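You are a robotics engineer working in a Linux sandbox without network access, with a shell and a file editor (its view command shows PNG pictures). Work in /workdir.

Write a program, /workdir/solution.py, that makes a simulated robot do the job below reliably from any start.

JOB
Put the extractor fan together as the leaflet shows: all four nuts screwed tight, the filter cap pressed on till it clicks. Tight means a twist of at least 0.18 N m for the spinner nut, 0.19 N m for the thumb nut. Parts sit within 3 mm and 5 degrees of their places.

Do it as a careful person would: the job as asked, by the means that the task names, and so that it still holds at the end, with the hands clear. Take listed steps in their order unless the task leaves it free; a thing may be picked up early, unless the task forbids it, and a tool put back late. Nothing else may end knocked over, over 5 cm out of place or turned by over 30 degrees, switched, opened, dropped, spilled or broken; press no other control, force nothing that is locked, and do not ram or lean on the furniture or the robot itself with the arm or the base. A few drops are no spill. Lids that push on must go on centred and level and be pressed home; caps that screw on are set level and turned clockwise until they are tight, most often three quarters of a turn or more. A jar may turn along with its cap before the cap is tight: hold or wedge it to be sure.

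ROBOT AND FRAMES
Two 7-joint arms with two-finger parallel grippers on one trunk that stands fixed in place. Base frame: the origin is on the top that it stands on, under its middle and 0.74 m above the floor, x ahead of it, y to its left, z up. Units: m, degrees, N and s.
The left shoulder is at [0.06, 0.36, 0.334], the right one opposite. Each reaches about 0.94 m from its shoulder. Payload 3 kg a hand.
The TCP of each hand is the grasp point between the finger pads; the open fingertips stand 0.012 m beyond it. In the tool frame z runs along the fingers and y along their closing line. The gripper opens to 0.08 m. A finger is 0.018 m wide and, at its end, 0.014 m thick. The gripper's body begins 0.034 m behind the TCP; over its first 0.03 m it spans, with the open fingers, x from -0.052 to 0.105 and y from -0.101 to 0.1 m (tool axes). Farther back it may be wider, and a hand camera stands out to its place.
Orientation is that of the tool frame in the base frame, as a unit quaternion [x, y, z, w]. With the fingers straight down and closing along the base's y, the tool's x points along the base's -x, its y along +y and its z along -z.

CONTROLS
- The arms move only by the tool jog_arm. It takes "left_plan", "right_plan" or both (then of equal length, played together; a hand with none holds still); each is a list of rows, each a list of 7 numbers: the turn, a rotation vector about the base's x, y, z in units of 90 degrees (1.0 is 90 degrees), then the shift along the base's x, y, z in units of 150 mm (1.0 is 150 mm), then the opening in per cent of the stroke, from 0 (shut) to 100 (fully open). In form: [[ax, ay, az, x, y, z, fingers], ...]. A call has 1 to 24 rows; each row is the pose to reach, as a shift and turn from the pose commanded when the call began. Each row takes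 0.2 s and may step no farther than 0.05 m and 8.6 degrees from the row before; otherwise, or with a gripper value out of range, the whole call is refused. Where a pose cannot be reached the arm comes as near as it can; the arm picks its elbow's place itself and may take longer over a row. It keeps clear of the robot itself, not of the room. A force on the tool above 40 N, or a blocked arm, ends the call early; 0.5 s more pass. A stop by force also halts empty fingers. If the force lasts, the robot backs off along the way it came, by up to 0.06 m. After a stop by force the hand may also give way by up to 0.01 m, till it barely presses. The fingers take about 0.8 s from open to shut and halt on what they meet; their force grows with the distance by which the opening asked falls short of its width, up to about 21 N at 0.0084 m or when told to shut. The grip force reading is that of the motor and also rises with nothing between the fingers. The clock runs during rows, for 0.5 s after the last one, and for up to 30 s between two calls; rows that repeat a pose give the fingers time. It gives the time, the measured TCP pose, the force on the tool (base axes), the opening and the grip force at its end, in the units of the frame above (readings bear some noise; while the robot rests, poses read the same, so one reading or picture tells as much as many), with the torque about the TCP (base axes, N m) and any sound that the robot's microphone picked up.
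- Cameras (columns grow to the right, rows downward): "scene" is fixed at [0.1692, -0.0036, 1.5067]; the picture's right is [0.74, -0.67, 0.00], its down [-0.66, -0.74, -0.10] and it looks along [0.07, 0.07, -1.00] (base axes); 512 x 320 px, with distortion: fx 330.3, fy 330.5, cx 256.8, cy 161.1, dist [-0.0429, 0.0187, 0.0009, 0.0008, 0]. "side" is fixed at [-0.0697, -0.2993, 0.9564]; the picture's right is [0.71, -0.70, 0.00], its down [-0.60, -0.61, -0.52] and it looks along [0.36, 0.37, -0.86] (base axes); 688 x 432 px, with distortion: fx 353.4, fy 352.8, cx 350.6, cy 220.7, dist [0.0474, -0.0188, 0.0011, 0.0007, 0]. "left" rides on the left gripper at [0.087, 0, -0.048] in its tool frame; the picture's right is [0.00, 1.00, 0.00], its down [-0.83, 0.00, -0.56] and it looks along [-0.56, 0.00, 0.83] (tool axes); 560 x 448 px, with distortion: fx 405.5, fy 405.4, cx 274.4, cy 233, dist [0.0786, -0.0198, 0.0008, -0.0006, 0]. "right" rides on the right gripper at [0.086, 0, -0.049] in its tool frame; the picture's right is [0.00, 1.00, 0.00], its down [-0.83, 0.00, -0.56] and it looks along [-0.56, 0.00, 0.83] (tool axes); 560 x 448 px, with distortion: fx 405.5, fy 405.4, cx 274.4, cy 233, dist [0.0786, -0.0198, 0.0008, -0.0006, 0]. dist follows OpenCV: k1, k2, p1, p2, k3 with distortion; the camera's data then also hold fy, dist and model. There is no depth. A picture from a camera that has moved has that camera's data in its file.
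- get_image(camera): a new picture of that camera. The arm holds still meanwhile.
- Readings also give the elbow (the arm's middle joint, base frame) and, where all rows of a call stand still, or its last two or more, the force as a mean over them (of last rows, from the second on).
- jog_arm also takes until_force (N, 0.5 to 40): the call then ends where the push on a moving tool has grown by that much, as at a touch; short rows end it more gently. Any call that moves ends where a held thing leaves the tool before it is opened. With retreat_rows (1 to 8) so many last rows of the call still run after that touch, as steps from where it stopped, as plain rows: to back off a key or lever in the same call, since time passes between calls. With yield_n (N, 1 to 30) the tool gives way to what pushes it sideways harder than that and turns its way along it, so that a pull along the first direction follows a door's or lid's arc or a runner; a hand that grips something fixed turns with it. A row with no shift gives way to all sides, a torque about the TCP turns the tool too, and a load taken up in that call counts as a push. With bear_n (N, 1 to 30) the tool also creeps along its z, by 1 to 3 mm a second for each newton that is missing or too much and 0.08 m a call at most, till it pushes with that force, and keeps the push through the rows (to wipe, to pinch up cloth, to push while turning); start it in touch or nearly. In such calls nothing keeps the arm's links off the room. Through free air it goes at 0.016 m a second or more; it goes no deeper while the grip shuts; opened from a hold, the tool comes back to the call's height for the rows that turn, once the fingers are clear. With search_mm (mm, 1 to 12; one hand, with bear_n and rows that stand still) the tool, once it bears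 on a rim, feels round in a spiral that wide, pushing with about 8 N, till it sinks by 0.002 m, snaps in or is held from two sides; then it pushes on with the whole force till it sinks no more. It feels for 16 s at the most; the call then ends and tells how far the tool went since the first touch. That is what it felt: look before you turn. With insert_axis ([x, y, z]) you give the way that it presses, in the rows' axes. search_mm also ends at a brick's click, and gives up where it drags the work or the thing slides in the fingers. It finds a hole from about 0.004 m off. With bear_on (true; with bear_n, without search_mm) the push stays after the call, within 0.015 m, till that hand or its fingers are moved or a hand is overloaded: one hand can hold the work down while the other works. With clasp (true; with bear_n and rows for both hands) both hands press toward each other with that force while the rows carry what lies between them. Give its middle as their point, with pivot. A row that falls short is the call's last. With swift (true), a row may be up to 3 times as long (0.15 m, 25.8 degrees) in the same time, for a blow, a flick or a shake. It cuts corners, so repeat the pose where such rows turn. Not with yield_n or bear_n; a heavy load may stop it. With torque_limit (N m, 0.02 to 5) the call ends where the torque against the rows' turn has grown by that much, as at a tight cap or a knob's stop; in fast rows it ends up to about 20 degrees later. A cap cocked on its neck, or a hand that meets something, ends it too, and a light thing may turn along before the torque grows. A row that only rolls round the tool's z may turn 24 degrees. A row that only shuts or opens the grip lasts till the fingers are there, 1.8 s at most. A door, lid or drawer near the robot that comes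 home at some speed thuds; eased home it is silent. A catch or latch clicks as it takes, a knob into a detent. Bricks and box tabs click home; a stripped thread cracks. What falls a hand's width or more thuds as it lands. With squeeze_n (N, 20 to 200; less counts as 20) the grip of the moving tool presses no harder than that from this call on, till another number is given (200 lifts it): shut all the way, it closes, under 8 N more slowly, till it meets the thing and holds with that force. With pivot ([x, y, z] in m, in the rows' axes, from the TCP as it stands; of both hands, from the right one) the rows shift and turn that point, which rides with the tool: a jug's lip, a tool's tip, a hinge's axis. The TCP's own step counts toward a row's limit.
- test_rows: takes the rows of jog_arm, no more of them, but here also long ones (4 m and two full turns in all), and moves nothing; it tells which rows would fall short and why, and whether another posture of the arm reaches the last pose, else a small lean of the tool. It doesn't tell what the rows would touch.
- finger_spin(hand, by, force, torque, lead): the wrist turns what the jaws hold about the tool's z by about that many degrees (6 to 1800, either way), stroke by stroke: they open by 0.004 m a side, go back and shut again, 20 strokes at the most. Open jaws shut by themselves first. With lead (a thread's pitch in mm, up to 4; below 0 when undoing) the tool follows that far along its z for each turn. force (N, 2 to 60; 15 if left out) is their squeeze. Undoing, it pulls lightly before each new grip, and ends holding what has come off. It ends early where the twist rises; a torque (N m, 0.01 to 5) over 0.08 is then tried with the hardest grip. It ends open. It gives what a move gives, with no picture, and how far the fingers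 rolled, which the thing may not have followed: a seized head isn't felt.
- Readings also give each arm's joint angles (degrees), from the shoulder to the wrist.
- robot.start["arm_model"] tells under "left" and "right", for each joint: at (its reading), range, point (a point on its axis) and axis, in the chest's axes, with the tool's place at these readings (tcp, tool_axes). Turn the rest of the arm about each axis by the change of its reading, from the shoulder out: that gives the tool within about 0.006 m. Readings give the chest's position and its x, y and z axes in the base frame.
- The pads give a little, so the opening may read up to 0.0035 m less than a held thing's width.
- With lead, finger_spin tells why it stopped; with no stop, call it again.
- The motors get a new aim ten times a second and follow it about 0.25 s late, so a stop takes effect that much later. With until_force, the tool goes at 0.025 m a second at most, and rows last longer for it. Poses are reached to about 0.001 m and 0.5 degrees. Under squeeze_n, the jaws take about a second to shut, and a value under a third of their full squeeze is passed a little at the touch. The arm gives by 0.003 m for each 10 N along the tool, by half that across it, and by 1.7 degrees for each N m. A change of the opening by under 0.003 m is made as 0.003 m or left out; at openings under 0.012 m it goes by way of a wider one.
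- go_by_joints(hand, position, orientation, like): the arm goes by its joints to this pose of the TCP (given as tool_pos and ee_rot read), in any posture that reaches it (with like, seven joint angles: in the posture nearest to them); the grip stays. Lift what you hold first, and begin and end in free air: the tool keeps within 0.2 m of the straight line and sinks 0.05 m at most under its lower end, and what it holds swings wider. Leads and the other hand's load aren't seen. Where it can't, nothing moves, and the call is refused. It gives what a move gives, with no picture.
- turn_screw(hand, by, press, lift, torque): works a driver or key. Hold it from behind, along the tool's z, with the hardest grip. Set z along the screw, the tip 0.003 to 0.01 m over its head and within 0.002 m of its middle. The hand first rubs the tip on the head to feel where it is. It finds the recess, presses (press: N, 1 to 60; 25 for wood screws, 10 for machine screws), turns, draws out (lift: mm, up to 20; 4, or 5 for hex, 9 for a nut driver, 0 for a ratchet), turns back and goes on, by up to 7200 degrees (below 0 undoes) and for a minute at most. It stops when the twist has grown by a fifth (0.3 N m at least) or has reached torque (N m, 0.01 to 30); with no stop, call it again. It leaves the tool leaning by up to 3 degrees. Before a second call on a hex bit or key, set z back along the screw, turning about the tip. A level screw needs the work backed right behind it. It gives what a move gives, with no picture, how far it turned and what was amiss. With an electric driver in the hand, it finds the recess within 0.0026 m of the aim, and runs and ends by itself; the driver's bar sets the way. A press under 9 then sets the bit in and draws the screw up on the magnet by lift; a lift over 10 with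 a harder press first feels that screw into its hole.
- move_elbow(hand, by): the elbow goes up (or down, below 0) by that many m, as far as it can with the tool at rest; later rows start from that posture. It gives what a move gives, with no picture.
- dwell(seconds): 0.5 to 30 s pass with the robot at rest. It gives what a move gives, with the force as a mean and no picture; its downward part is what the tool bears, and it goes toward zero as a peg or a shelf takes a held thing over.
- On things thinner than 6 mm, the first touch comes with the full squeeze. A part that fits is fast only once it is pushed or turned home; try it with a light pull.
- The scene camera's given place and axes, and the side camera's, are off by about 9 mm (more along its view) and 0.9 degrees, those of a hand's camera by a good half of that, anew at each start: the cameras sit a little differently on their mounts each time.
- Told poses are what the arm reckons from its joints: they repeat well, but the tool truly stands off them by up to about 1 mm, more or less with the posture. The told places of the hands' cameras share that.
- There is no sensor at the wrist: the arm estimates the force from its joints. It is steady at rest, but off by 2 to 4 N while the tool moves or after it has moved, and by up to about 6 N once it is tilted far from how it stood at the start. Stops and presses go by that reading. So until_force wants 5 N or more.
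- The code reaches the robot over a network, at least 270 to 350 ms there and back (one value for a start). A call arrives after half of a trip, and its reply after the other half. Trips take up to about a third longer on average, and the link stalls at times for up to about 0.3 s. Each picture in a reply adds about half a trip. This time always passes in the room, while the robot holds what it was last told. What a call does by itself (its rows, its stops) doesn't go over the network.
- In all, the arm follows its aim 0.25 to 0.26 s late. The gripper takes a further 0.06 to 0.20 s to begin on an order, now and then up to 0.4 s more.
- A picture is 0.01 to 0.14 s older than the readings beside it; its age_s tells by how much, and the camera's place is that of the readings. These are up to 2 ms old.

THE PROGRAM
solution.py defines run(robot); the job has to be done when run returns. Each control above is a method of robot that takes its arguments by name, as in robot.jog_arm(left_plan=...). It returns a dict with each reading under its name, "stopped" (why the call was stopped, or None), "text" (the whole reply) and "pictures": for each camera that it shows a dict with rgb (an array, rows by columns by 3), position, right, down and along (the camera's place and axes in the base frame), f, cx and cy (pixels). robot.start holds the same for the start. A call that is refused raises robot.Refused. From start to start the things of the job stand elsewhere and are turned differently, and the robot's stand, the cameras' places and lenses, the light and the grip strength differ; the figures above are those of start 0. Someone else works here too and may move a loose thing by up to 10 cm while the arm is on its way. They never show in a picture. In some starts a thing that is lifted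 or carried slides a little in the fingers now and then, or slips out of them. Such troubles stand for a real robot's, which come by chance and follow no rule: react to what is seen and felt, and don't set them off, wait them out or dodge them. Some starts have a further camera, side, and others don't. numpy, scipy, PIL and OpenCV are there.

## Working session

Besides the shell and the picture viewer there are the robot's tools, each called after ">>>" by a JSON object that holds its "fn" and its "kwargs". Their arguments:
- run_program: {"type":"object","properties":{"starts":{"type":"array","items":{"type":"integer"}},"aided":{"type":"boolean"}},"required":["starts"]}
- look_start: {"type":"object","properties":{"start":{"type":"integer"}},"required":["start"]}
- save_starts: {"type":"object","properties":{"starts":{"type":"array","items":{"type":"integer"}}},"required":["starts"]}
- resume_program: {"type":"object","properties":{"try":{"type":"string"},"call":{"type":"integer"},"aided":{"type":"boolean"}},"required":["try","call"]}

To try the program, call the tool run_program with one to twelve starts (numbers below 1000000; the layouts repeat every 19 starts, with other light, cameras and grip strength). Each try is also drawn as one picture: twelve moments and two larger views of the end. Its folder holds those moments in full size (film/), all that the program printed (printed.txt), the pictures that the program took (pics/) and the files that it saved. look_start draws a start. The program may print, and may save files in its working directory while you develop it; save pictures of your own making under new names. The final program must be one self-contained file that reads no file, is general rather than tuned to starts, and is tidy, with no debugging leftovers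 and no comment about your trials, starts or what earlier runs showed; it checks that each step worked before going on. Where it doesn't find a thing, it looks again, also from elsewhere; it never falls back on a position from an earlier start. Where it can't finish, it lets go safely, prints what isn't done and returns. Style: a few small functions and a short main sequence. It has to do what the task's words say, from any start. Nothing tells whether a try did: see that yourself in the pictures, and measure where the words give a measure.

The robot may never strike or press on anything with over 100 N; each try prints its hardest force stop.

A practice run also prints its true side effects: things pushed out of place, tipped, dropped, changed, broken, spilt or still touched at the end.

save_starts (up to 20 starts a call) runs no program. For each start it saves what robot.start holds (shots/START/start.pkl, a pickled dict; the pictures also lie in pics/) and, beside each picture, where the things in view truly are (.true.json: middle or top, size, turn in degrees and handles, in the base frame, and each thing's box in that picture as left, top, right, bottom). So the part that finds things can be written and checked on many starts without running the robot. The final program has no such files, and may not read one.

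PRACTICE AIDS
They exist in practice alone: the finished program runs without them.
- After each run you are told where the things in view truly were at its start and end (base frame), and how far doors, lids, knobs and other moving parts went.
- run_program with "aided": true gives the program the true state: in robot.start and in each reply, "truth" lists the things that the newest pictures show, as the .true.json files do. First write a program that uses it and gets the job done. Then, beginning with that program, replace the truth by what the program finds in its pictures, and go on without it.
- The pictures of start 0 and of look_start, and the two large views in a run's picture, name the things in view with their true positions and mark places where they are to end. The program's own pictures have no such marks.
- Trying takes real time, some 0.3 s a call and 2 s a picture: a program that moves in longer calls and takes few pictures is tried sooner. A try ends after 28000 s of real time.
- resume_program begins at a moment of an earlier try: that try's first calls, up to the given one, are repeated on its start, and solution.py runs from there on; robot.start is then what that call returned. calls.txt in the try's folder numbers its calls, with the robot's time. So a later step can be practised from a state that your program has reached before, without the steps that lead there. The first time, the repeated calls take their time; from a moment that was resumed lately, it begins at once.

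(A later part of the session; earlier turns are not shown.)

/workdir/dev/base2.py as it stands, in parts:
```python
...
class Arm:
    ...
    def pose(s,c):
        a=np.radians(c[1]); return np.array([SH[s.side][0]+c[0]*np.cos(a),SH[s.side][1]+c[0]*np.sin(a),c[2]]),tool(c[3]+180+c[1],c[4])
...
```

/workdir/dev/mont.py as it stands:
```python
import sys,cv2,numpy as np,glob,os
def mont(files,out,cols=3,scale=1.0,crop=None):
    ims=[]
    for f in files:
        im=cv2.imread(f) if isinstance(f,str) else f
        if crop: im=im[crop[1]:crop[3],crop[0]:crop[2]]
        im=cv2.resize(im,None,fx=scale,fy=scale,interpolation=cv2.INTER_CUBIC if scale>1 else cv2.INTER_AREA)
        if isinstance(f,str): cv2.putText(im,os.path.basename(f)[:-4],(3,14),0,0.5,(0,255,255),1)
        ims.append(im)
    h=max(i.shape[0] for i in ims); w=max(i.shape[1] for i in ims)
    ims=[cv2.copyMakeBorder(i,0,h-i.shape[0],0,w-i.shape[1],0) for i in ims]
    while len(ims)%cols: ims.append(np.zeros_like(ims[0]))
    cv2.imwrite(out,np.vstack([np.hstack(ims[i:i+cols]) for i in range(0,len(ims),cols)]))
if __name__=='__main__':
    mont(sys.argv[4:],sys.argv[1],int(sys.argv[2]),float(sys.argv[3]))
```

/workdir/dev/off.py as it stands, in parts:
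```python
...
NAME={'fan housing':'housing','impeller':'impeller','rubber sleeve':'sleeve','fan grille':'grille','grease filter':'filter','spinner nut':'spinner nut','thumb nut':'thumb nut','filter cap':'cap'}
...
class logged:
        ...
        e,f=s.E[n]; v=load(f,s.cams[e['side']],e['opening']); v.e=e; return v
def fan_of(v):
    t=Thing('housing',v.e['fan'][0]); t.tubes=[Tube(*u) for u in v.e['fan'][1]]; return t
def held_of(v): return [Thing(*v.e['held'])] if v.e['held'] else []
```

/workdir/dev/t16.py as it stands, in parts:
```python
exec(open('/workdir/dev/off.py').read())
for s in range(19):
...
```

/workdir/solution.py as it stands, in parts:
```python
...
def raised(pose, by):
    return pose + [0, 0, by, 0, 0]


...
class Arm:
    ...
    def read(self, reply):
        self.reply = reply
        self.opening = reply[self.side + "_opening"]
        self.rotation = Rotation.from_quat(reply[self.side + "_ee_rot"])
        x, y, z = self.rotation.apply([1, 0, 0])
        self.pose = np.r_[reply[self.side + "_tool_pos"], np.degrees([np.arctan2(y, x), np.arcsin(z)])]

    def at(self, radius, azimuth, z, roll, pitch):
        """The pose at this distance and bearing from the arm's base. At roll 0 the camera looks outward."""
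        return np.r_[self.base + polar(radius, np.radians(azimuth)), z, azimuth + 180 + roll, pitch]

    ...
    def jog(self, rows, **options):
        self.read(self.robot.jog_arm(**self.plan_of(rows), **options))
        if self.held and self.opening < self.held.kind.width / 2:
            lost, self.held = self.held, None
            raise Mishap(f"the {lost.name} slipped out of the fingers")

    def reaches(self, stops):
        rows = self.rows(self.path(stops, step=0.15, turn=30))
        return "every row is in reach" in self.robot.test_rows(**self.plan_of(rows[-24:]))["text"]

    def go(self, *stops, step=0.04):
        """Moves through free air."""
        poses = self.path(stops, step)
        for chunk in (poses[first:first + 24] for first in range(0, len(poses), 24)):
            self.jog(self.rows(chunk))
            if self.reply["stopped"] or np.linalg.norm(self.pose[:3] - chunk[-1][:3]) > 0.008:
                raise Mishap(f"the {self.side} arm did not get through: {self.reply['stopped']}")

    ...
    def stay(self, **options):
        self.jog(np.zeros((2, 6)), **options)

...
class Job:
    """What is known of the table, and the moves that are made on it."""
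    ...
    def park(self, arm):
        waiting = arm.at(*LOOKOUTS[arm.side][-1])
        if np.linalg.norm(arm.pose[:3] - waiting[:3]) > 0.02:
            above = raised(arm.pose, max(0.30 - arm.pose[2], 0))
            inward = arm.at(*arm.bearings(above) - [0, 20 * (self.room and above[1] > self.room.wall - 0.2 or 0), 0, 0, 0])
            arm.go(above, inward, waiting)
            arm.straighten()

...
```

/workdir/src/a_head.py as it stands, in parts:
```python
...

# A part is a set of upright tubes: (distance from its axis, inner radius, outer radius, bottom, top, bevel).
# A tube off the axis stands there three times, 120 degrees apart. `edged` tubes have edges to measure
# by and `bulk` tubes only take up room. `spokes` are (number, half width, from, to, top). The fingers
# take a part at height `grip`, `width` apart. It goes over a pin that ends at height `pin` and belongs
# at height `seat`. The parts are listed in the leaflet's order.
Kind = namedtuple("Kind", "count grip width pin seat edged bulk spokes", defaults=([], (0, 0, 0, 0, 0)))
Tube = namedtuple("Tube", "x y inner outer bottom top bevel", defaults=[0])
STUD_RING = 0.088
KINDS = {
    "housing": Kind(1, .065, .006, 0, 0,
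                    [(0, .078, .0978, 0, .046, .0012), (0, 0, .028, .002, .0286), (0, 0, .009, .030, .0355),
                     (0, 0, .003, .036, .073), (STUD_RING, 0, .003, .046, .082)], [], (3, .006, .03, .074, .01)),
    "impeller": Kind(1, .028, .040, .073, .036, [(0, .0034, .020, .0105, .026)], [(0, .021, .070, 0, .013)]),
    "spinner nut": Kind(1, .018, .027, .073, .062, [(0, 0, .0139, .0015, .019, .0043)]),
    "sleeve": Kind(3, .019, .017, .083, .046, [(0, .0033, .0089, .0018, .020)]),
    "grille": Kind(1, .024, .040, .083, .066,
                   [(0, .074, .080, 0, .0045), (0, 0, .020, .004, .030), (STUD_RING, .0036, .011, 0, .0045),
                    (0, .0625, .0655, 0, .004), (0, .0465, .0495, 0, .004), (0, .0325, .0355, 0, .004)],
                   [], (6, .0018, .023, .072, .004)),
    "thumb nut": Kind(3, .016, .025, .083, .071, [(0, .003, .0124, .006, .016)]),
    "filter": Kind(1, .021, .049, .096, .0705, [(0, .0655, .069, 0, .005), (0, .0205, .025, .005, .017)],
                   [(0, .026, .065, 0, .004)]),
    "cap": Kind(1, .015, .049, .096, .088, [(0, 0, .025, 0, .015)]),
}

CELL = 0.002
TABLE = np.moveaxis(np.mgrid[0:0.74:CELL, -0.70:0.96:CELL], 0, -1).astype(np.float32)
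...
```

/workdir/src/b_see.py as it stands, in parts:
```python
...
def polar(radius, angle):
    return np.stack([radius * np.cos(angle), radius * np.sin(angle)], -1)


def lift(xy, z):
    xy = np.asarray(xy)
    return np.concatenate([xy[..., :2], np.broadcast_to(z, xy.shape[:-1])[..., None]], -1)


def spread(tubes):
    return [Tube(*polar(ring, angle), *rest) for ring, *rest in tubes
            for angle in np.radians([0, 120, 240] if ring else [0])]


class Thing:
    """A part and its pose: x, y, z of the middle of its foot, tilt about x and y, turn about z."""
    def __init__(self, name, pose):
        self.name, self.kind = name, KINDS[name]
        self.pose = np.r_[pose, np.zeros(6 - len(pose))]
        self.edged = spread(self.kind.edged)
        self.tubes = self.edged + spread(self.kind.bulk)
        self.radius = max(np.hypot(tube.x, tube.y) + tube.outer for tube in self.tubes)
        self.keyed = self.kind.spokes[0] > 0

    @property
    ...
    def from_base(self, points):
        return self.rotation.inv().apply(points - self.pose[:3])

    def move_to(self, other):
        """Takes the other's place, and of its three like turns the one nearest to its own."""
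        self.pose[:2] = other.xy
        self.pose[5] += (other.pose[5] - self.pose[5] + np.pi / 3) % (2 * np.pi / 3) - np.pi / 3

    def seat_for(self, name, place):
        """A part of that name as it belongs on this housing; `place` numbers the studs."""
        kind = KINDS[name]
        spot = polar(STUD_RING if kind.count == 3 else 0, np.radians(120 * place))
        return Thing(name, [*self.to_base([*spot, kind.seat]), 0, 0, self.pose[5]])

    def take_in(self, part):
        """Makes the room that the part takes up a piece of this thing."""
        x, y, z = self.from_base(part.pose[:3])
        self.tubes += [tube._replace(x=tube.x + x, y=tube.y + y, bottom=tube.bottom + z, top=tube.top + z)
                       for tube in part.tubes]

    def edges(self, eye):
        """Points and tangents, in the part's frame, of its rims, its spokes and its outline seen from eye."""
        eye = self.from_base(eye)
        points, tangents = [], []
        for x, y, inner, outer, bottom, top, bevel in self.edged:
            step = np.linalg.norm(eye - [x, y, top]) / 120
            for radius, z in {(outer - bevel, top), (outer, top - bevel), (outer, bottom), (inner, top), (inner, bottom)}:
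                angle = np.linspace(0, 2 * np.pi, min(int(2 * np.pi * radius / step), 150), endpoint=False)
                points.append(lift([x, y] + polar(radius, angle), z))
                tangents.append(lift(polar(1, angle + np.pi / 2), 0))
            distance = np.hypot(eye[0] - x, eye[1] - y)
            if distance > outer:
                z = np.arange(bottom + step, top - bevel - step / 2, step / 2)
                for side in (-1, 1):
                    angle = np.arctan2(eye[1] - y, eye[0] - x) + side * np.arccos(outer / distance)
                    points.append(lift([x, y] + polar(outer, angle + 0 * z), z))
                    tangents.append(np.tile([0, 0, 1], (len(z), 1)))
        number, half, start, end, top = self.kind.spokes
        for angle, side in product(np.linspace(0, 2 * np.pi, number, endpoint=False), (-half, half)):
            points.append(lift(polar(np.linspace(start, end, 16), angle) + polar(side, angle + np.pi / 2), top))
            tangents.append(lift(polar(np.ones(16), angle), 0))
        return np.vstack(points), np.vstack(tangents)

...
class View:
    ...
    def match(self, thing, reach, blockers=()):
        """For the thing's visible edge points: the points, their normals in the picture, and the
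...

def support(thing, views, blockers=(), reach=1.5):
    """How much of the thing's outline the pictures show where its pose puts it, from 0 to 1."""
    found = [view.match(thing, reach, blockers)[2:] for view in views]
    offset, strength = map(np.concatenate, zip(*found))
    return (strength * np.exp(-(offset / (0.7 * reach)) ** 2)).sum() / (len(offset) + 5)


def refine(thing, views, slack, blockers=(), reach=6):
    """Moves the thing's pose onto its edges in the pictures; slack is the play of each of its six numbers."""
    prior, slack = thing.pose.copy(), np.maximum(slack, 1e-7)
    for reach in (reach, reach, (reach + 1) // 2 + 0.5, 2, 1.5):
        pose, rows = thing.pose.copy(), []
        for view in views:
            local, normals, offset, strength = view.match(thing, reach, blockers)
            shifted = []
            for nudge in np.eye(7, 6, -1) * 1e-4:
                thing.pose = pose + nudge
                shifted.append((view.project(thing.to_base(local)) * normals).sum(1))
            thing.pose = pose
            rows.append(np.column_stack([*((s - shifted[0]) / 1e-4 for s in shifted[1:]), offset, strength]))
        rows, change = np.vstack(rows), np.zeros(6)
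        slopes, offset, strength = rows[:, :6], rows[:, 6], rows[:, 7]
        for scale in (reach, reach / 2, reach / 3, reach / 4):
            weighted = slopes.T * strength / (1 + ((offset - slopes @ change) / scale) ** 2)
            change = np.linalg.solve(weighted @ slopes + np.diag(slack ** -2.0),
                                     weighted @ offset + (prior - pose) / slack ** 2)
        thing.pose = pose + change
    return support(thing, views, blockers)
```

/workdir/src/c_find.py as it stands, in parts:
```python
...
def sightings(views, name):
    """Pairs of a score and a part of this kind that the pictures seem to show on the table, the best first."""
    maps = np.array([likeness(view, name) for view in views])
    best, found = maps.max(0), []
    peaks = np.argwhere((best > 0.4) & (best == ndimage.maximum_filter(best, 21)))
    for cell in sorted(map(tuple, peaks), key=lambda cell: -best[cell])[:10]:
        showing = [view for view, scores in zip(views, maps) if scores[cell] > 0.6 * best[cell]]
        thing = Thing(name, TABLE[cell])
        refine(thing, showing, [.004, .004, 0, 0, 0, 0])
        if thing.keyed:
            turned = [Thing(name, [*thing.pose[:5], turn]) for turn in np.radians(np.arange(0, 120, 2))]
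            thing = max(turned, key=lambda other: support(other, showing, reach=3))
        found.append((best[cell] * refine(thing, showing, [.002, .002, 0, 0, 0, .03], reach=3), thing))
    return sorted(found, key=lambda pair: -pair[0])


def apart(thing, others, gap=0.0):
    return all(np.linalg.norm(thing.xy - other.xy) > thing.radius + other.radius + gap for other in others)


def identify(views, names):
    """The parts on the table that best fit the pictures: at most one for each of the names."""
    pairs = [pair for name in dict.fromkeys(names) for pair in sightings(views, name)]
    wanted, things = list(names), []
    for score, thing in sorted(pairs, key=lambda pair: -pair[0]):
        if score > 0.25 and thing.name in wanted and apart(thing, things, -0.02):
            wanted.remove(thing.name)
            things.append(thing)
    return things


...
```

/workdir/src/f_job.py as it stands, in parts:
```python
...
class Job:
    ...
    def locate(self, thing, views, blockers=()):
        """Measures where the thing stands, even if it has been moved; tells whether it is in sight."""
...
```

View /workdir/tmp/a.png

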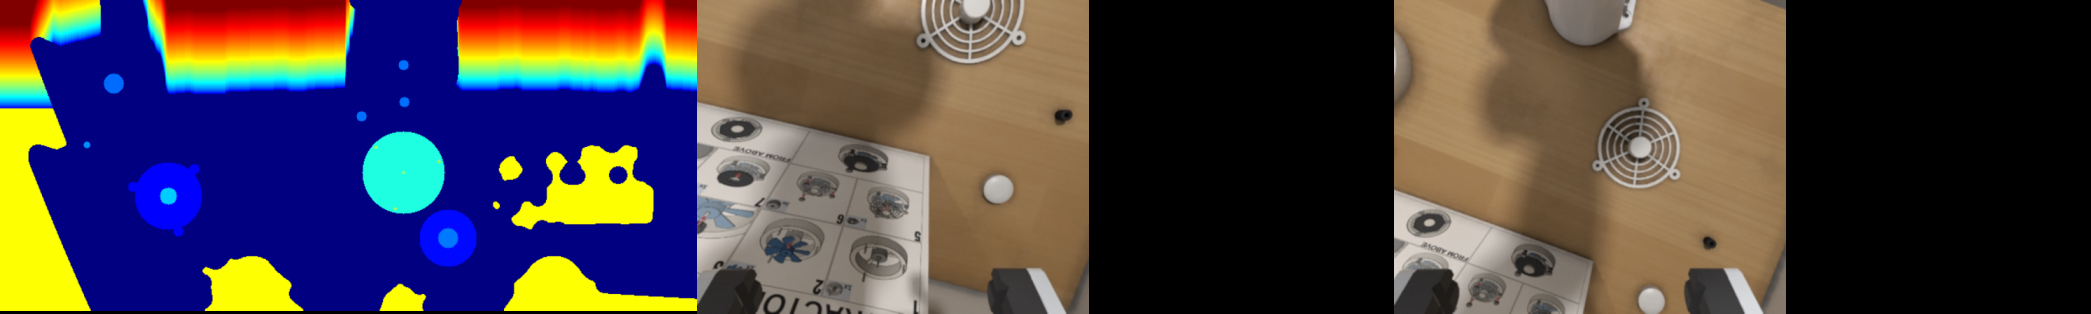

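```bash
cd /workdir; cat dev/build.sh; cat > dev/x1.py <<'EOF'


def run(robot):
    np.set_printoptions(precision=2, suppress=True, linewidth=200)
    f=open('log.txt','w'); P=lambda *a:print(*a,file=f,flush=True)
    job=Job(robot); L,R=job.arms
    for a in job.arms: job.park(a)
    R.asked=0.045
    for pitch in (0,-8,-15):
        P(pitch,''.join('+' if R.reaches([np.r_[0.181,0.28,0.12,h,pitch],np.r_[0.181,0.28,0.02,h,pitch]]) else '.' for h in range(-200,40,20)))
    for pitch in (35,45,55):
        P('L',pitch,''.join('+' if L.reaches([np.r_[0.181,0.28,0.12,h,pitch],np.r_[0.181,0.28,0.02,h,pitch]]) else '.' for h in range(106,190,20)))
    rng=np.random.default_rng(0)
    for k in range(4):
        goal=R.at(0.5,45+5*k,0.2,rng.uniform(-60,150),0)
        R.go(raised(goal,0.08)); R.go(goal)
        e=lambda:np.r_[(R.pose-goal)[:3]*1000,(R.pose[3]-goal[3]+180)%360-180]
        P('arrive',e())
        R.read(robot.dwell(seconds=0.5)); P(' dwell',e())
        R.stay(); P(' stay ',e())
        R.stay(); P(' stay ',e())
        for _ in range(4):
            R.go(goal); P(' again',e())
        R.jog(np.array([[0,0,0,0,0,-0.005/0.15]]),until_force=8); P(' lower',e())
        R.jog(np.array([[0,0,0,0,0,-0.005/0.15]]),until_force=8); P(' lower',e())
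        R.jog(np.array([[0,0,0,0,0,0.010/0.15]])); P(' raise',e())
EOF
cat src/*.py dev/x1.py > solution.py
```

```text
#!/bin/bash
cd /workdir; cat src/*.py > solution.py; [ "$1" = final ] || cat dev/log.py >> solution.py; python3 -c "import ast;ast.parse(open('solution.py').read())"; wc -l solution.py
```

>>> {"fn": "run_program", "kwargs": {"starts": [46]}}

```text
start 46: the program ran to its end; ended at 88 s after 101 calls; force stops 0; side effects: none; picture: runs/020_start46/film.png
truly, at the start (base frame, m): fan housing middle [0.361, 0.308, 0.042], turned -94.0 degrees; impeller middle [0.147, 0.095, 0.013], turned -174.0 degrees; rubber sleeve middle [0.461, 0.621, 0.01], turned -90.0 degrees; rubber sleeve middle [0.505, 0.644, 0.01], turned 45.0 degrees; rubber sleeve middle [0.421, 0.451, 0.01], turned -17.0 degrees; fan grille middle [0.11, 0.639, 0.015], turned 151.0 degrees; grease filter middle [0.188, -0.116, 0.009], turned 99.0 degrees; spinner nut middle [0.181, 0.28, 0.01], turned 48.0 degrees; thumb nut middle [0.342, 0.02, 0.008], turned 91.0 degrees; thumb nut middle [0.345, 0.144, 0.008], turned -113.0 degrees; thumb nut middle [0.467, 0.045, 0.008], turned -109.0 degrees; filter cap middle [0.384, 0.637, 0.009], turned -97.0 degrees; leaflet middle [0.614, 0.246, 0.133], turned -90.0 degrees
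truly, at the end (base frame, m): fan housing middle [0.361, 0.308, 0.042], turned -94.0 degrees; impeller middle [0.147, 0.095, 0.013], turned -174.0 degrees; rubber sleeve middle [0.461, 0.621, 0.01], turned -90.0 degrees; rubber sleeve middle [0.505, 0.644, 0.01], turned 45.0 degrees; rubber sleeve middle [0.421, 0.451, 0.01], turned -17.0 degrees; fan grille middle [0.11, 0.639, 0.015], turned 151.0 degrees; grease filter middle [0.188, -0.116, 0.009], turned 99.0 degrees; spinner nut middle [0.181, 0.28, 0.01], turned 48.0 degrees; thumb nut middle [0.342, 0.02, 0.008], turned 91.0 degrees; thumb nut middle [0.345, 0.144, 0.008], turned -113.0 degrees; thumb nut middle [0.467, 0.045, 0.008], turned -109.0 degrees; filter cap middle [0.384, 0.637, 0.009], turned -97.0 degrees; pump spring middle [0.25, -0.22, 0.013], turned 180.0 degrees; leaflet middle [0.614, 0.246, 0.133], turned -90.0 degrees; brush cup middle [0.23, -0.29, 0.024], turned 180.0 degrees
```

```bash
cd /workdir; cat runs/020_start46/log.txt
```

```text
0 ............
-8 ............
-15 ........+...
L 35 .....
L 45 .++++
L 55 .++++
arrive [ 0.75 -0.35  0.1  -0.2 ]
 dwell [ 0.65 -0.35  0.3  -0.2 ]
 stay  [ 0.65 -0.35  0.3  -0.2 ]
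 stay  [ 0.65 -0.35  0.3  -0.2 ]
 again [-0.25 -0.05  0.1  -0.2 ]
 again [ 0.25  0.05 -0.3   0.16]
 again [ 0.05  0.05 -0.3   0.21]
 again [-0.05  0.15 -0.3  -0.26]
 lower [-0.15 -0.15 -4.9  -0.26]
 lower [ -0.05   0.25 -10.1   -0.26]
 raise [-0.25 -0.15  0.3  -0.26]
arrive [0.01 0.58 0.1  0.12]
 dwell [-0.09  0.38  0.1   0.12]
 stay  [-0.19  0.38  0.1   0.12]
 stay  [-0.09  0.38  0.1   0.12]
 again [0.01 0.38 0.1  0.12]
 again [ 0.21 -0.92  0.   -0.39]
 again [-0.39  0.28 -0.4   0.12]
 again [-0.39  0.28 -0.3   0.12]
 lower [ 0.71 -0.32 -4.6   0.12]
 lower [ 0.41  0.08 -9.2   0.12]
 raise [ 0.21 -0.12 -0.3   0.12]
arrive [-0.19 -0.48 -1.2  -0.05]
 dwell [-0.49  0.02 -0.5  -0.05]
 stay  [-0.49  0.02 -0.5  -0.05]
 stay  [-0.49  0.02 -0.5  -0.05]
 again [ 0.01  0.62  0.5  -0.05]
 again [ 0.31 -0.68 -0.7  -0.05]
 again [-0.69 -0.18  0.6  -0.05]
 again [ 0.61  0.02 -0.8   0.52]
 lower [ 0.61  0.52 -4.9   0.52]
 lower [ 0.61  0.32 -9.9   0.41]
 raise [ 0.01  0.32 -0.1   0.52]
arrive [ 0.6   0.49 -0.7  -0.49]
 dwell [ 0.9   0.19 -0.4  -0.49]
 stay  [ 0.9   0.09 -0.5  -0.49]
 stay  [ 0.9   0.19 -0.5  -0.49]
 again [-0.    0.59  0.6   0.08]
 again [-0.4  -0.31 -0.4   0.08]
 again [-0.4  -0.31 -0.4   0.08]
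 again [ 1.1  -0.01  0.4   0.08]
 lower [ 0.8  -0.01 -5.2   0.08]
 lower [ 1.    0.39 -9.8   0.08]
 raise [ 0.7  -0.21  0.4   0.08]
```

```bash
cd /workdir; grep -l "snap" runs/*/log.txt runs/*/printed.txt 2>/dev/null | head; for f in $(grep -l "snap" runs/*/log.txt runs/*/printed.txt | head -3); do echo $f; grep -B5 -A4 snap $f | cut -c1-220; done
```

```text
runs/014_start0/printed.txt
runs/014_start0/printed.txt
l go[0.362 0.525 0.015] t 532.7 p [0.3612 0.5248 0.0154] err [-0.8 -0.2  0.4] [0.1 0.1 0.1] q [  1.  21. -16. 157.  61.   6. -46.] F [-1.6, 0.2, -1.8] M [-0.03, -0.07, 0.07] w 0.0746 0.0 
l grip t 535.2 p [0.3612 0.5249 0.0158] err [-0.8 -0.1  0.8] [0.1 0.1 0.1] q [  1.  21. -16. 157.  61.   6. -46.] F [-1.9, 0.0, -1.8] M [-0.03, -0.08, 0.03] w 0.049 21.3 
l go[0.362 0.525 0.15 ] t 537.7 p [0.3607 0.5248 0.1505] err [-1.3 -0.2  0.5] [0.1 0.1 0.1] q [ 19. -21. -56. 165. -34.  32.  24.] F [-0.7, 0.1, -2.1] M [0.06, 0.08, -0.16] w 0.049 20.8 
l go[ 0.304 -0.017  0.16 ] t 542.3 p [ 0.3028 -0.0173  0.1605] err [-0.9 -0.3  0.5] [ 0.3 -0.  -0.1] q [ 77.   1. -20. 147.   0.  32.  -0.] F [1.0, 0.1, -1.7] M [0.09, 0.21, -0.09] w 0.049 21.0 
l go[ 0.304 -0.017  0.122] t 543.8 p [ 0.3032 -0.0167  0.1227] err [-0.5  0.3  0.7] [ 0.1  0.1 -0. ] q [ 83.   7. -24. 147.   7.  26.  -5.] F [-0.4, -0.2, -2.0] M [0.02, 0.11, -0.12] w 0.049 20.6 
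l go[ 0.304 -0.017  0.09 ] t 546.1 p [ 0.3031 -0.0167  0.1052] err [-0.6  0.3 15.2] [ 0.2  0.1 -0.1] q [ 82.  10. -23. 147.  10.  24.  -7.] F [-0.5, 0.8, -12.9] M [-0.03, 0.04, -0.04] w 0.049 20.8 ['heard: snap', 'stoppe
truth filter cap [([0.303, -0.017, 0.098], 20.0, 0)] [([0.303, -0.017, 0.042], -102.0)]
l still{'bear_n': 10} t 548.2 p [ 0.3037 -0.0175  0.1034] err [ 0.6 -0.8 -1.8] [-0.3 -0.1 -0.2] q [ 81.  11. -22. 147.  11.  23.  -8.] F [-2.5, 7.1, 9.5] M [-0.1, 0.09, 0.02] w 0.049 19.9 
 ['stopped', 'text', 't', 'chest position', 'chest axes', 'stops so far', 'truth', 'pictures']
truth filter cap [([0.304, -0.017, 0.097], 21.0, 0)] [([0.303, -0.017, 0.042], -102.0)]
```

```bash
cd /workdir; cp -r src src_v19; python - <<'EOF'
import re
p='src/a_head.py'; s=open(p).read()
a=s.index('# A part is a set'); b=s.index('CELL = ')
s=s[:a]+'''# A part is a set of upright tubes: (distance from its axis, inner radius, outer radius, bottom, top, bevel).
# A tube off the axis stands there three times, 120 degrees apart. `edged` tubes have edges to measure
# by and `bulk` tubes only take up room. `spokes` are (number, half width, from, to, top). The fingers
# take a part at height `grip`, `width` apart. It goes over a pin that ends at height `pin` and belongs
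# at height `seat`. The parts are listed in the leaflet's order.
Kind = namedtuple("Kind", "count grip width pin seat edged bulk spokes", defaults=([], []))
Tube = namedtuple("Tube", "x y inner outer bottom top bevel", defaults=[0])
STUD_RING = 0.088
KINDS = {
    "housing": Kind(1, .065, .006, 0, 0,
                    [(0, .078, .0978, 0, .046, .0012), (0, 0, .028, .002, .0286), (0, 0, .009, .030, .0355),
                     (0, 0, .003, .036, .073), (STUD_RING, 0, .003, .046, .082)], [], [(3, .006, .03, .074, .01)]),
    "impeller": Kind(1, .028, .040, .073, .036, [(0, .0034, .020, .0105, .026)], [(0, .021, .070, 0, .013)]),
    "spinner nut": Kind(1, .018, .027, .073, .062, [(0, 0, .0139, .0015, .019, .0043)]),
    "sleeve": Kind(3, .019, .017, .083, .046, [(0, .0033, .0089, .0018, .020)]),
    "grille": Kind(1, .024, .040, .083, .066,
                   [(0, .0742, .0802, 0, .0046), (0, 0, .0202, .004, .030, .0014), (STUD_RING, .0036, .0106, 0, .0041),
                    (0, .0602, .0637, 0, .0044), (0, .0462, .0496, 0, .0044), (0, .0321, .0356, 0, .0044)],
                   [], [(6, .0021, .023, .072, .004)]),
    "thumb nut": Kind(3, .016, .025, .083, .071, [(0, .003, .0124, .006, .016)]),
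    "filter": Kind(1, .021, .049, .096, .0705, [(0, .0661, .069, 0, .0078), (0, .0207, .025, .0072, .017)],
                   [(0, .025, .066, 0, .007)]),
    "cap": Kind(1, .015, .049, .096, .088, [(0, 0, .025, .0007, .0128)], [(0, 0, .012, .013, .017)]),
}

'''+s[b:]
open(p,'w').write(s)
p='src/b_see.py'; s=open(p).read()
s=s.replace('''        self.edged = spread(self.kind.edged)
        self.tubes = self.edged + spread(self.kind.bulk)
        self.radius = max(np.hypot(tube.x, tube.y) + tube.outer for tube in self.tubes)
        self.keyed = self.kind.spokes[0] > 0
''','''        self.edged, self.bulk, self.spokes = spread(self.kind.edged), spread(self.kind.bulk), list(self.kind.spokes)
        self.radius = max(np.hypot(tube.x, tube.y) + tube.outer for tube in self.tubes)
        self.keyed = bool(self.spokes)

    @property
    def tubes(self):
        return self.edged + self.bulk
''')
s=s.replace('''        """Makes the room that the part takes up a piece of this thing."""
        x, y, z = self.from_base(part.pose[:3])
        self.tubes += [tube._replace(x=tube.x + x, y=tube.y + y, bottom=tube.bottom + z, top=tube.top + z)
                       for tube in part.tubes]
''','''        """Makes the part a piece of this thing."""
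        x, y, z = self.from_base(part.pose[:3])
        for own, added in ((self.edged, part.edged), (self.bulk, part.bulk)):
            own += [Tube(*np.add(tube, [x, y, 0, 0, z, z, 0])) for tube in added]
        self.spokes += [(*shape, top + z) for *shape, top in part.spokes]
''')
s=s.replace('''        number, half, start, end, top = self.kind.spokes
        for angle, side in product(np.linspace(0, 2 * np.pi, number, endpoint=False), (-half, half)):
            points.append(lift(polar(np.linspace(start, end, 16), angle) + polar(side, angle + np.pi / 2), top))
            tangents.append(lift(polar(np.ones(16), angle), 0))
''','''        for number, half, start, end, top in self.spokes:
            for angle, side in product(np.linspace(0, 2 * np.pi, number, endpoint=False), (-half, half)):
                points.append(lift(polar(np.linspace(start, end, 16), angle) + polar(side, angle + np.pi / 2), top))
                tangents.append(lift(polar(np.ones(16), angle), 0))
''')
s+='''

def turn_to_fit(thing, views, blockers=()):
    """Turns a keyed thing as the pictures bear out best."""
    def fit(turn):
        thing.pose[5] = turn
        return support(thing, views, blockers, reach=3)

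    if thing.keyed:
        thing.pose[5] = max(thing.pose[5] + np.radians(np.arange(-60, 60, 2)), key=fit)
'''
open(p,'w').write(s)
p='src/c_find.py'; s=open(p).read()
s=s.replace('''        if thing.keyed:
            turned = [Thing(name, [*thing.pose[:5], turn]) for turn in np.radians(np.arange(0, 120, 2))]
            thing = max(turned, key=lambda other: support(other, showing, reach=3))
''','''        turn_to_fit(thing, showing)
''')
open(p,'w').write(s)
p='dev/off.py'; s=open(p).read()
a=s.index('def fan_of'); b=s.index('def held_of')
s=s[:a]+'''def true_fan(v):
    "the fan as the truth has it, with the parts that are seated; and the parts that are on it but not seated"
    T=v.e['truth']; h=[t for t in T if t['name']=='fan housing'][0]; a=np.radians(h['yaw']+90)
    fan=Thing('housing',[*h['centre'][:2],0,0,0,a]); on=[]
    for t in T:
        n=NAME.get(t['name'])
        if n and n!='housing':
            for k in range(KINDS[n].count):
                s=fan.seat_for(n,k); dz=t['foot_top_z'][0]-s.pose[2]
                if np.linalg.norm(s.xy-t['centre'][:2])<(0.012 if n=='grille' else 0.005) and -0.002<dz<0.008: on.append((n,k,dz))
    return fan,on
def fan_of(v,skip=None):
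    fan,on=true_fan(v)
    for n,k,dz in on:
        if (n,k)!=skip and dz<0.002: fan.take_in(fan.seat_for(n,k))
    return fan
'''+s[b:]
open(p,'w').write(s)
EOF
cat > dev/t18.py <<'EOF'
exec(open('/workdir/dev/off.py').read())
import time,re
# hover views: how well is the fan found from a wrong prior?
rng=np.random.default_rng(0)
for s in map(int,sys.argv[1:]):
    V=logged(f'runs/019_start{s}'); L=open(f'runs/019_start{s}/log.txt').read()
    ns=[int(m) for m in re.findall(r'^ *(\d+) +[\d.]+ HELD',L,re.M)]
    for a,b in zip(ns,ns[1:]):
        if b-a!=2: continue
        va,vb=V[a],V[b]; fan=fan_of(va); true=deepcopy(fan); name=va.e['held'][0]
        k=int(np.argmin([np.linalg.norm(true.seat_for(name,k).xy-vb.tcp[:2]) for k in range(3)]))
        fan.pose+=[*rng.normal(0,.002,2),0,0,0,np.radians(rng.uniform(-10,10))]; t0=time.time()
        refine(fan,[va],[.003,.003,0,0,0,0],held_of(va)); turn_to_fit(fan,[va],held_of(va)); s1=refine(fan,[va],[.003,.003,0,0,0,.03],held_of(va)); y1=np.degrees(fan.pose[5]-true.pose[5])
        refine(fan,[va,vb],[.003,.003,0,0,0,.03],held_of(vb))
        print(s,a,name,f'yaw {y1:.1f} {np.degrees(fan.pose[5]-true.pose[5]):.1f} sup {s1:.2f} {support(fan,[vb],held_of(vb)):.2f}',((fan.seat_for(name,k).xy-true.seat_for(name,k).xy)*1000).round(1),f'{time.time()-t0:.1f}s',flush=True)
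EOF
python dev/t18.py 42 43 > tmp/o1 & python dev/t18.py 45 48 > tmp/o2; wait; cat tmp/o1 tmp/o2
```

```text
42 115 impeller yaw -0.3 -0.2 sup 0.61 0.49 [-1.   0.2] 0.5s
42 140 spinner nut yaw -0.7 -0.6 sup 0.47 0.43 [-1.2  0.2] 0.7s
42 191 sleeve yaw 0.4 0.3 sup 0.52 0.57 [-1.1  0.9] 0.6s
42 233 sleeve yaw -0.3 -0.5 sup 0.51 0.47 [-1.1  1.7] 0.7s
42 258 sleeve yaw 0.7 0.7 sup 0.59 0.55 [-0.   0.1] 0.7s
42 350 grille yaw 0.4 0.4 sup 0.45 0.38 [-0.5  1. ] 0.8s
42 382 thumb nut yaw 0.6 0.6 sup 0.61 0.44 [-1.   2.4] 1.5s
42 432 thumb nut yaw 0.2 0.4 sup 0.61 0.41 [0.4 1. ] 1.5s
42 500 thumb nut yaw 0.8 0.8 sup 0.59 0.39 [-0.3  0.6] 1.6s
42 599 thumb nut yaw 0.8 0.7 sup 0.61 0.39 [-0.3  0.3] 1.6s
42 658 thumb nut yaw 0.8 0.8 sup 0.59 0.39 [-0.2  0.5] 1.5s
43 121 impeller yaw 0.1 0.0 sup 0.69 0.56 [ 1.3 -2. ] 0.4s
43 148 spinner nut yaw 0.0 -0.0 sup 0.68 0.56 [ 0.3 -0.3] 0.7s
43 199 sleeve yaw -0.4 -0.2 sup 0.67 0.60 [-0.2  2.4] 0.6s
43 226 sleeve yaw 0.3 0.4 sup 0.60 0.52 [-0.  -0.4] 0.7s
43 255 sleeve yaw 0.5 0.5 sup 0.69 0.56 [-0.  -0.8] 0.8s
43 280 grille yaw -0.1 -1.0 sup 0.22 0.14 [3.4 5.8] 0.8s
43 304 thumb nut yaw 0.3 0.3 sup 0.74 0.59 [ 1.5 -1.3] 1.4s
43 356 thumb nut yaw -2.9 0.3 sup 0.20 0.48 [ 0.9 -0.9] 1.5s
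43 438 thumb nut yaw -0.2 -0.0 sup 0.62 0.46 [ 2.  -1.6] 1.6s
43 486 filter yaw -60.3 -60.4 sup 0.62 0.57 [ 0.3 -1. ] 1.5s
45 95 impeller yaw -0.1 -0.2 sup 0.69 0.66 [-1.1 -1.1] 0.5s
45 120 spinner nut yaw 0.2 0.3 sup 0.64 0.58 [-1.3 -0.9] 0.7s
45 170 sleeve yaw -0.7 -0.7 sup 0.51 0.58 [-1.3 -0.8] 0.6s
45 198 sleeve yaw -0.2 -0.3 sup 0.59 0.58 [-0.7 -0.4] 0.7s
45 227 sleeve yaw 4.4 4.4 sup 0.22 0.24 [-2.8 -5.5] 0.7s
45 269 grille yaw 0.5 0.4 sup 0.46 0.48 [-0.2 -0.9] 0.8s
45 293 thumb nut yaw -0.9 0.6 sup 0.24 0.59 [-0.4 -0.5] 1.5s
45 393 thumb nut yaw 0.3 0.3 sup 0.62 0.59 [-0.3  0.3] 1.4s
45 442 thumb nut yaw -0.1 -0.1 sup 0.64 0.50 [-0.   1.2] 1.6s
45 487 filter yaw -7.3 -7.9 sup 0.60 0.50 [-0.6 -1.7] 1.4s
48 117 impeller yaw 1.6 1.8 sup 0.32 0.26 [ 1.5 -1.2] 0.5s
48 140 spinner nut yaw 0.2 0.2 sup 0.63 0.56 [1.7 0.2] 0.6s
48 184 sleeve yaw 0.6 0.7 sup 0.65 0.50 [1.1 0. ] 0.6s
48 212 sleeve yaw 0.5 0.4 sup 0.72 0.72 [ 0.5 -0.6] 0.6s
48 241 sleeve yaw 0.2 0.2 sup 0.58 0.41 [ 0.4 -0.1] 0.7s
48 273 grille yaw 0.4 0.4 sup 0.53 0.51 [0.3 0.1] 0.8s
48 297 thumb nut yaw -2.7 -2.8 sup 0.25 0.20 [ 1.6 -1.4] 1.4s
48 344 thumb nut yaw -0.3 -0.3 sup 0.68 0.56 [1.2 0.1] 1.5s
48 397 thumb nut yaw -0.3 -0.4 sup 0.69 0.57 [0.3 1.5] 1.5s
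```

```bash
cd /workdir; python - <<'EOF'
p='src/b_see.py'; s=open(p).read()
a=s.index('def turn_to_fit')
s=s[:a]+'''def stand(thing, views, blockers=()):
    """Moves and turns an upright thing onto its edges in the pictures; gives its support there."""
    if thing.keyed:
        refine(thing, views, [.003, .003, 0, 0, 0, 0], blockers)
        turns, fits = thing.pose[5] + np.radians(np.arange(-60, 60, 2)), []
        for thing.pose[5] in turns:
            fits.append(support(thing, views, blockers, reach=3))
        fits[30] += 0.02
        thing.pose[5] = turns[np.argmax(fits)]
    return refine(thing, views, [.003, .003, 0, 0, 0, .03], blockers)
'''
open(p,'w').write(s)
p='src/c_find.py'; s=open(p).read()
s=s.replace('''        refine(thing, showing, [.004, .004, 0, 0, 0, 0])
        turn_to_fit(thing, showing)
        found.append((best[cell] * refine(thing, showing, [.002, .002, 0, 0, 0, .03], reach=3), thing))
''','''        found.append((best[cell] * stand(thing, showing), thing))
''')
s=s.replace('''def identify(views, names):''','''def locate(thing, views, others, blockers):
    """Measures where the thing stands, even if it has been moved a little; tells whether it is in sight."""
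    best = stand(thing, views, blockers)
    if best < 0.45:
        near = [thing.xy + polar(radius, angle) for radius, count in ((.004, 6), (.009, 12))
                for angle in np.arange(count) * 2 * np.pi / count]
        for xy in [guess.xy for _, guess in sightings(views[-1:], thing.name)] + near:
            moved = deepcopy(thing)
            moved.pose[:2] = xy
            if best < 0.45 and apart(moved, others, -0.02) and (fit := stand(moved, views, blockers)) > best + 0.03:
                best, thing.pose = fit, moved.pose
    return support(thing, views[-1:], blockers) > 0.25


def identify(views, names):''')
open(p,'w').write(s)
p='dev/t18.py'; s=open(p).read()
a=s.index("        refine(fan,[va],[.003"); b=s.index("        print(s,a")
s=s[:a]+'''        locate(fan,[va],[],held_of(va)); s1=support(fan,[va],held_of(va)); y1=np.degrees(fan.pose[5]-true.pose[5])
        locate(fan,[va,vb],[],held_of(vb))
'''+s[b:]
s=s.replace("print(s,a,name","bad=np.linalg.norm(fan.seat_for(name,k).xy-true.seat_for(name,k).xy)>.002 or abs(fan.pose[5]-true.pose[5])>.018 or support(fan,[vb],held_of(vb))<.42\n        if bad: print(s,a,name")
open(p,'w').write(s)
EOF
python dev/t18.py 42 43 44 46 > tmp/o1 & python dev/t18.py 45 48 47 49 > tmp/o2; wait; cat tmp/o1 tmp/o2
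```

```text
42 233 sleeve yaw -0.3 -0.5 sup 0.51 0.47 [-1.1  1.7] 2.1s
42 350 grille yaw 0.4 0.4 sup 0.45 0.38 [-0.5  1. ] 35.7s
42 382 thumb nut yaw 0.6 0.6 sup 0.61 0.44 [-1.   2.4] 3.7s
42 432 thumb nut yaw 0.2 0.4 sup 0.61 0.42 [0.4 1. ] 3.8s
42 500 thumb nut yaw 0.8 0.8 sup 0.59 0.39 [-0.3  0.6] 4.3s
42 599 thumb nut yaw 0.8 0.7 sup 0.61 0.39 [-0.3  0.3] 4.0s
42 658 thumb nut yaw 0.8 0.8 sup 0.59 0.39 [-0.2  0.5] 4.0s
43 121 impeller yaw 0.1 0.0 sup 0.69 0.56 [ 1.3 -2. ] 1.1s
43 199 sleeve yaw -0.4 -0.2 sup 0.67 0.60 [-0.2  2.4] 1.5s
43 280 grille yaw 0.3 0.1 sup 0.51 0.40 [ 0.5 -0.3] 38.4s
43 438 thumb nut yaw -0.2 -0.0 sup 0.62 0.46 [ 2.  -1.6] 3.7s
43 486 filter yaw -60.3 -60.4 sup 0.62 0.57 [ 0.3 -1. ] 52.0s
44 300 grille yaw 0.1 0.1 sup 0.56 0.40 [-0.8  1.2] 29.9s
44 429 thumb nut yaw 4.2 -0.3 sup 0.58 0.54 [-1.2  2.1] 3.7s
44 481 filter yaw -59.8 -119.6 sup 0.54 0.39 [-0.6  1.4] 50.8s
45 487 filter yaw -7.3 -7.9 sup 0.60 0.50 [-0.6 -1.7] 52.2s
48 241 sleeve yaw 0.2 0.2 sup 0.58 0.41 [ 0.4 -0.1] 1.8s
47 440 thumb nut yaw 0.1 -0.0 sup 0.65 0.53 [0.1 2.1] 10.5s
47 490 filter yaw 0.6 0.6 sup 0.62 0.46 [1.7 1.1] 59.1s
49 144 spinner nut yaw -0.4 -0.4 sup 0.51 0.37 [-1.5  1.1] 23.2s
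49 220 sleeve yaw 43.5 43.3 sup 0.45 0.46 [  8.7 -64.7] 1.8s
```

```bash
cd /workdir; python - <<'EOF'
p='src/b_see.py'; s=open(p).read()
a=s.index('def support'); b=s.index('def refine')
s=s[:a]+'''def agreement(thing, views, blockers, reach):
    """For each visible point of the thing's outline, from 0 to 1, how well the pictures show it."""
    offset, strength = map(np.concatenate, zip(*(view.match(thing, reach, blockers)[2:] for view in views)))
    return strength * np.exp(-(offset / (0.7 * reach)) ** 2)


def support(thing, views, blockers=()):
    """How much of the thing's outline the pictures show where its pose puts it, from 0 to 1."""
    scores = agreement(thing, views, blockers, 1.5)
    return scores.sum() / (len(scores) + 5)


'''+s[b:]
a=s.index('def stand')
s=s[:a]+'''def stand(thing, views, blockers=(), span=60):
    """Moves an upright thing onto its edges in the pictures, turning it by up to span degrees; gives its support."""
    if thing.keyed:
        refine(thing, views, [.003, .003, 0, 0, 0, 0], blockers)
        changes, fits = np.arange(-span, span + 1, 2), []
        turns = thing.pose[5] + np.radians(changes)
        for thing.pose[5] in turns:
            fits.append((agreement(thing, views, blockers, 3) - 0.3).sum())
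        thing.pose[5] = turns[np.argmax(fits + 5 * (changes == 0))]
    return refine(thing, views, [.003, .003, 0, 0, 0, .03], blockers)
'''
open(p,'w').write(s)
p='src/c_find.py'; s=open(p).read()
a=s.index('def locate'); b=s.index('def identify')
s=s[:a]+'''def locate(thing, views, others, blockers):
    """Measures where the thing stands, even if it has been moved a little; tells whether it is in sight."""
    best = stand(thing, views, blockers, span=10)
    if best < 0.36:
        near = [Thing(thing.name, thing.pose + [*polar(radius, angle), 0, 0, 0, 0])
                for radius, count in ((.004, 6), (.009, 12)) for angle in np.arange(count) * 2 * np.pi / count]
        for guess in [guess for _, guess in sightings(views[-1:], thing.name)] + near:
            moved = deepcopy(thing)
            moved.move_to(guess)
            if best < 0.45 and apart(moved, others, -0.02) and (fit := stand(moved, views, blockers, 10)) > best + 0.03:
                best, thing.pose = fit, moved.pose
    return support(thing, views[-1:], blockers) > 0.25


'''+s[b:]
open(p,'w').write(s)
EOF
sed -i 's/uniform(-10,10)/uniform(-8,8)/' dev/t18.py
python dev/t18.py 42 43 44 46 > tmp/o1 & python dev/t18.py 45 48 47 49 > tmp/o2; wait; cat tmp/o1 tmp/o2
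```

```text
42 233 sleeve yaw -0.3 -0.5 sup 0.51 0.47 [-1.1  1.7] 0.6s
42 350 grille yaw 0.4 0.4 sup 0.45 0.38 [-0.5  1. ] 12.5s
42 382 thumb nut yaw 0.6 0.6 sup 0.61 0.44 [-1.   2.4] 1.3s
42 432 thumb nut yaw 0.1 0.4 sup 0.61 0.41 [0.4 1. ] 2.8s
42 500 thumb nut yaw 0.8 0.8 sup 0.59 0.39 [-0.3  0.6] 1.4s
42 599 thumb nut yaw 0.8 0.7 sup 0.61 0.39 [-0.3  0.3] 1.4s
42 658 thumb nut yaw 0.8 0.8 sup 0.59 0.39 [-0.2  0.5] 1.4s
43 121 impeller yaw 0.1 0.0 sup 0.69 0.56 [ 1.3 -2. ] 0.4s
43 199 sleeve yaw -0.4 -0.2 sup 0.67 0.60 [-0.2  2.4] 0.5s
43 280 grille yaw 0.3 0.1 sup 0.51 0.40 [ 0.5 -0.3] 6.5s
43 438 thumb nut yaw -0.2 -0.0 sup 0.62 0.46 [ 2.  -1.6] 1.4s
43 486 filter yaw -0.3 -0.1 sup 0.50 0.39 [ 0.1 -1. ] 18.0s
44 300 grille yaw 0.1 0.1 sup 0.56 0.40 [-0.8  1.2] 0.7s
44 429 thumb nut yaw -0.4 -0.3 sup 0.65 0.54 [-1.2  2.1] 1.3s
44 481 filter yaw 0.5 0.3 sup 0.52 0.39 [-0.6  1.4] 17.3s
48 241 sleeve yaw 0.2 0.2 sup 0.58 0.41 [ 0.4 -0.1] 0.7s
47 440 thumb nut yaw 0.1 -0.0 sup 0.65 0.53 [0.1 2.1] 4.2s
47 490 filter yaw 0.6 0.6 sup 0.62 0.46 [1.7 1.1] 2.9s
49 144 spinner nut yaw -0.4 -0.4 sup 0.51 0.37 [-1.5  1.1] 0.6s
```

```bash
cd /workdir; python - <<'EOF'
p='src/c_find.py'; s=open(p).read()
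a=s.index('def locate'); b=s.index('def identify')
s=s[:a]+'''def locate(thing, view, others, blockers):
    """Measures where the thing stands, even if it has been moved a little; tells whether it is in sight."""
    best = stand(thing, [view], blockers, span=10)
    if best < 0.36:
        near = [Thing(thing.name, thing.pose + [*polar(radius, angle), 0, 0, 0, 0])
                for radius, count in ((.004, 6), (.009, 12)) for angle in np.arange(count) * 2 * np.pi / count]
        for guess in [guess for _, guess in sightings([view], thing.name)] + near:
            moved = deepcopy(thing)
            moved.move_to(guess)
            if best < 0.45 and apart(moved, others, -0.02) and (fit := stand(moved, [view], blockers, 10)) > best + 0.03:
                best, thing.pose = fit, moved.pose
    return best > 0.28


def rise_of(seat, fan, view):
    """How far above this seat the picture shows such a part on its pin; None if it shows none there."""
    guesses = [Thing(seat.name, seat.pose + [0, 0, rise, 0, 0, 0])
               for rise in np.arange(0, seat.kind.pin - seat.kind.seat, 0.003)]
    scores = [refine(guess, [view], [.0002, .0002, .003, 0, 0, .003], [fan], reach=4) for guess in guesses]
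    rise_of.score=max(scores)
    return guesses[np.argmax(scores)].pose[2] - seat.pose[2] if max(scores) > 0.25 else None


'''+s[b:]
open(p,'w').write(s)
EOF
cat > dev/t19.py <<'EOF'
exec(open('/workdir/dev/off.py').read())
import time,re,collections
rng=np.random.default_rng(0); out=collections.defaultdict(list)
for s in sys.argv[1:]:
    V=logged(f'runs/{s}'); L=open(f'runs/{s}/log.txt').read()
    for n,name in re.findall(r'^ *(\d+) +[\d.]+ INSPECT ([a-z ]+?) (?:None|[-\d])',L,re.M):
        v=V[int(n)]; true,on=true_fan(v)
        k=int(np.argmin([np.linalg.norm(true.seat_for(name,k).xy-v.tcp[:2]) for k in range(3)])) if KINDS[name].count==3 else 0
        fan=fan_of(v,(name,k)); dz=[d for a,b,d in on if (a,b)==(name,k)]
        fan.pose+=[*rng.normal(0,.0005,2),0,0,0,0]
        locate(fan,v,[],[fan.seat_for(name,k)])
        r=rise_of(fan.seat_for(name,k),fan,v)
        out[name,bool(dz)].append(f"{rise_of.score:.2f}"+(f"/{(r-dz[0])*1000:.1f}" if dz and r is not None else '')+('' if abs(fan.pose[5]-true.pose[5])<.02 else f'YAW{s}:{n}'))
for k in sorted(out): print(k,' '.join(sorted(out[k])))
EOF
python dev/t19.py 019_start4{2,3,4,6} > tmp/o1 & python dev/t19.py 019_start4{5,7,8,9} > tmp/o2; wait; cat tmp/o1 tmp/o2
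```

```text
('filter', True) 0.74/0.3 0.76/-0.1 0.76/0.1 0.77/-0.1 0.77/0.2 0.77/0.6 0.78/0.1 0.78/0.6 0.78/0.7 0.79/0.6
('grille', False) 0.07
('grille', True) 0.65/0.3 0.74/0.2 0.79/0.4
('impeller', True) 0.60/0.2 0.60/0.2 0.62/-0.1 0.63/0.7
('sleeve', True) 0.50/0.9 0.69/-1.6 0.71/-0.7 0.74/-1.4 0.76/-1.4 0.77/-0.3 0.78/-1.4 0.79/0.8 0.84/-0.8 0.85/-0.3
('spinner nut', False) 0.04 0.05 0.07 0.08
('spinner nut', True) 0.28/-0.3 0.33/-0.9 0.40/-0.4 0.46/-0.9 0.49/-0.3 0.51/-0.2
('thumb nut', True) 0.37/-0.9 0.37/0.2 0.38/-0.8 0.39/0.6 0.40/-0.4 0.40/0.8 0.41/-1.9 0.43/0.7 0.44/-1.2 0.44/-1.6 0.46/-1.1 0.48/-0.6 0.48/-1.7 0.49/0.6 0.52/-0.2 0.53/0.9 0.53/1.4 0.55/-0.0 0.55/0.7 0.56/0.4 0.60/-0.1
('cap', False) 0.25
('filter', True) 0.73/0.4 0.74/-0.1 0.74/-0.7 0.76/-0.2 0.76/-0.4 0.76/0.0
('grille', True) 0.72/-0.6 0.73/0.5 0.75/0.7
('impeller', False) 0.14
('impeller', True) 0.53/-0.6 0.60/-0.2 0.60/0.4 0.65/-0.7
('sleeve', False) 0.06 0.09 0.09 0.09
('sleeve', True) 0.17YAW019_start47:211 0.61/-0.5 0.61/0.5 0.75/-1.8 0.76/-0.8 0.78/-0.7 0.79/-1.7 0.79/-1.9 0.80/-0.9 0.83/-0.8 0.85/0.3
('spinner nut', True) 0.33/-1.6 0.39/-1.0 0.41/-1.1 0.43/-1.6 0.47/-0.6 0.48/-0.7 0.54/0.0 0.55/-0.4
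('thumb nut', False) 0.08
('thumb nut', True) 0.27/-1.0 0.46/-1.4 0.48/-0.2 0.48/-1.1 0.48/-1.4 0.52/1.0 0.53/-0.2 0.53/-0.6 0.54/0.1 0.54/0.1 0.54/0.4 0.54/0.9 0.56/-1.4 0.56/0.1 0.56/0.2 0.57/1.2 0.58/0.5 0.58/0.8 0.59/0.5 0.59/0.7 0.60/0.6 0.61/0.6 0.63/0.9
```

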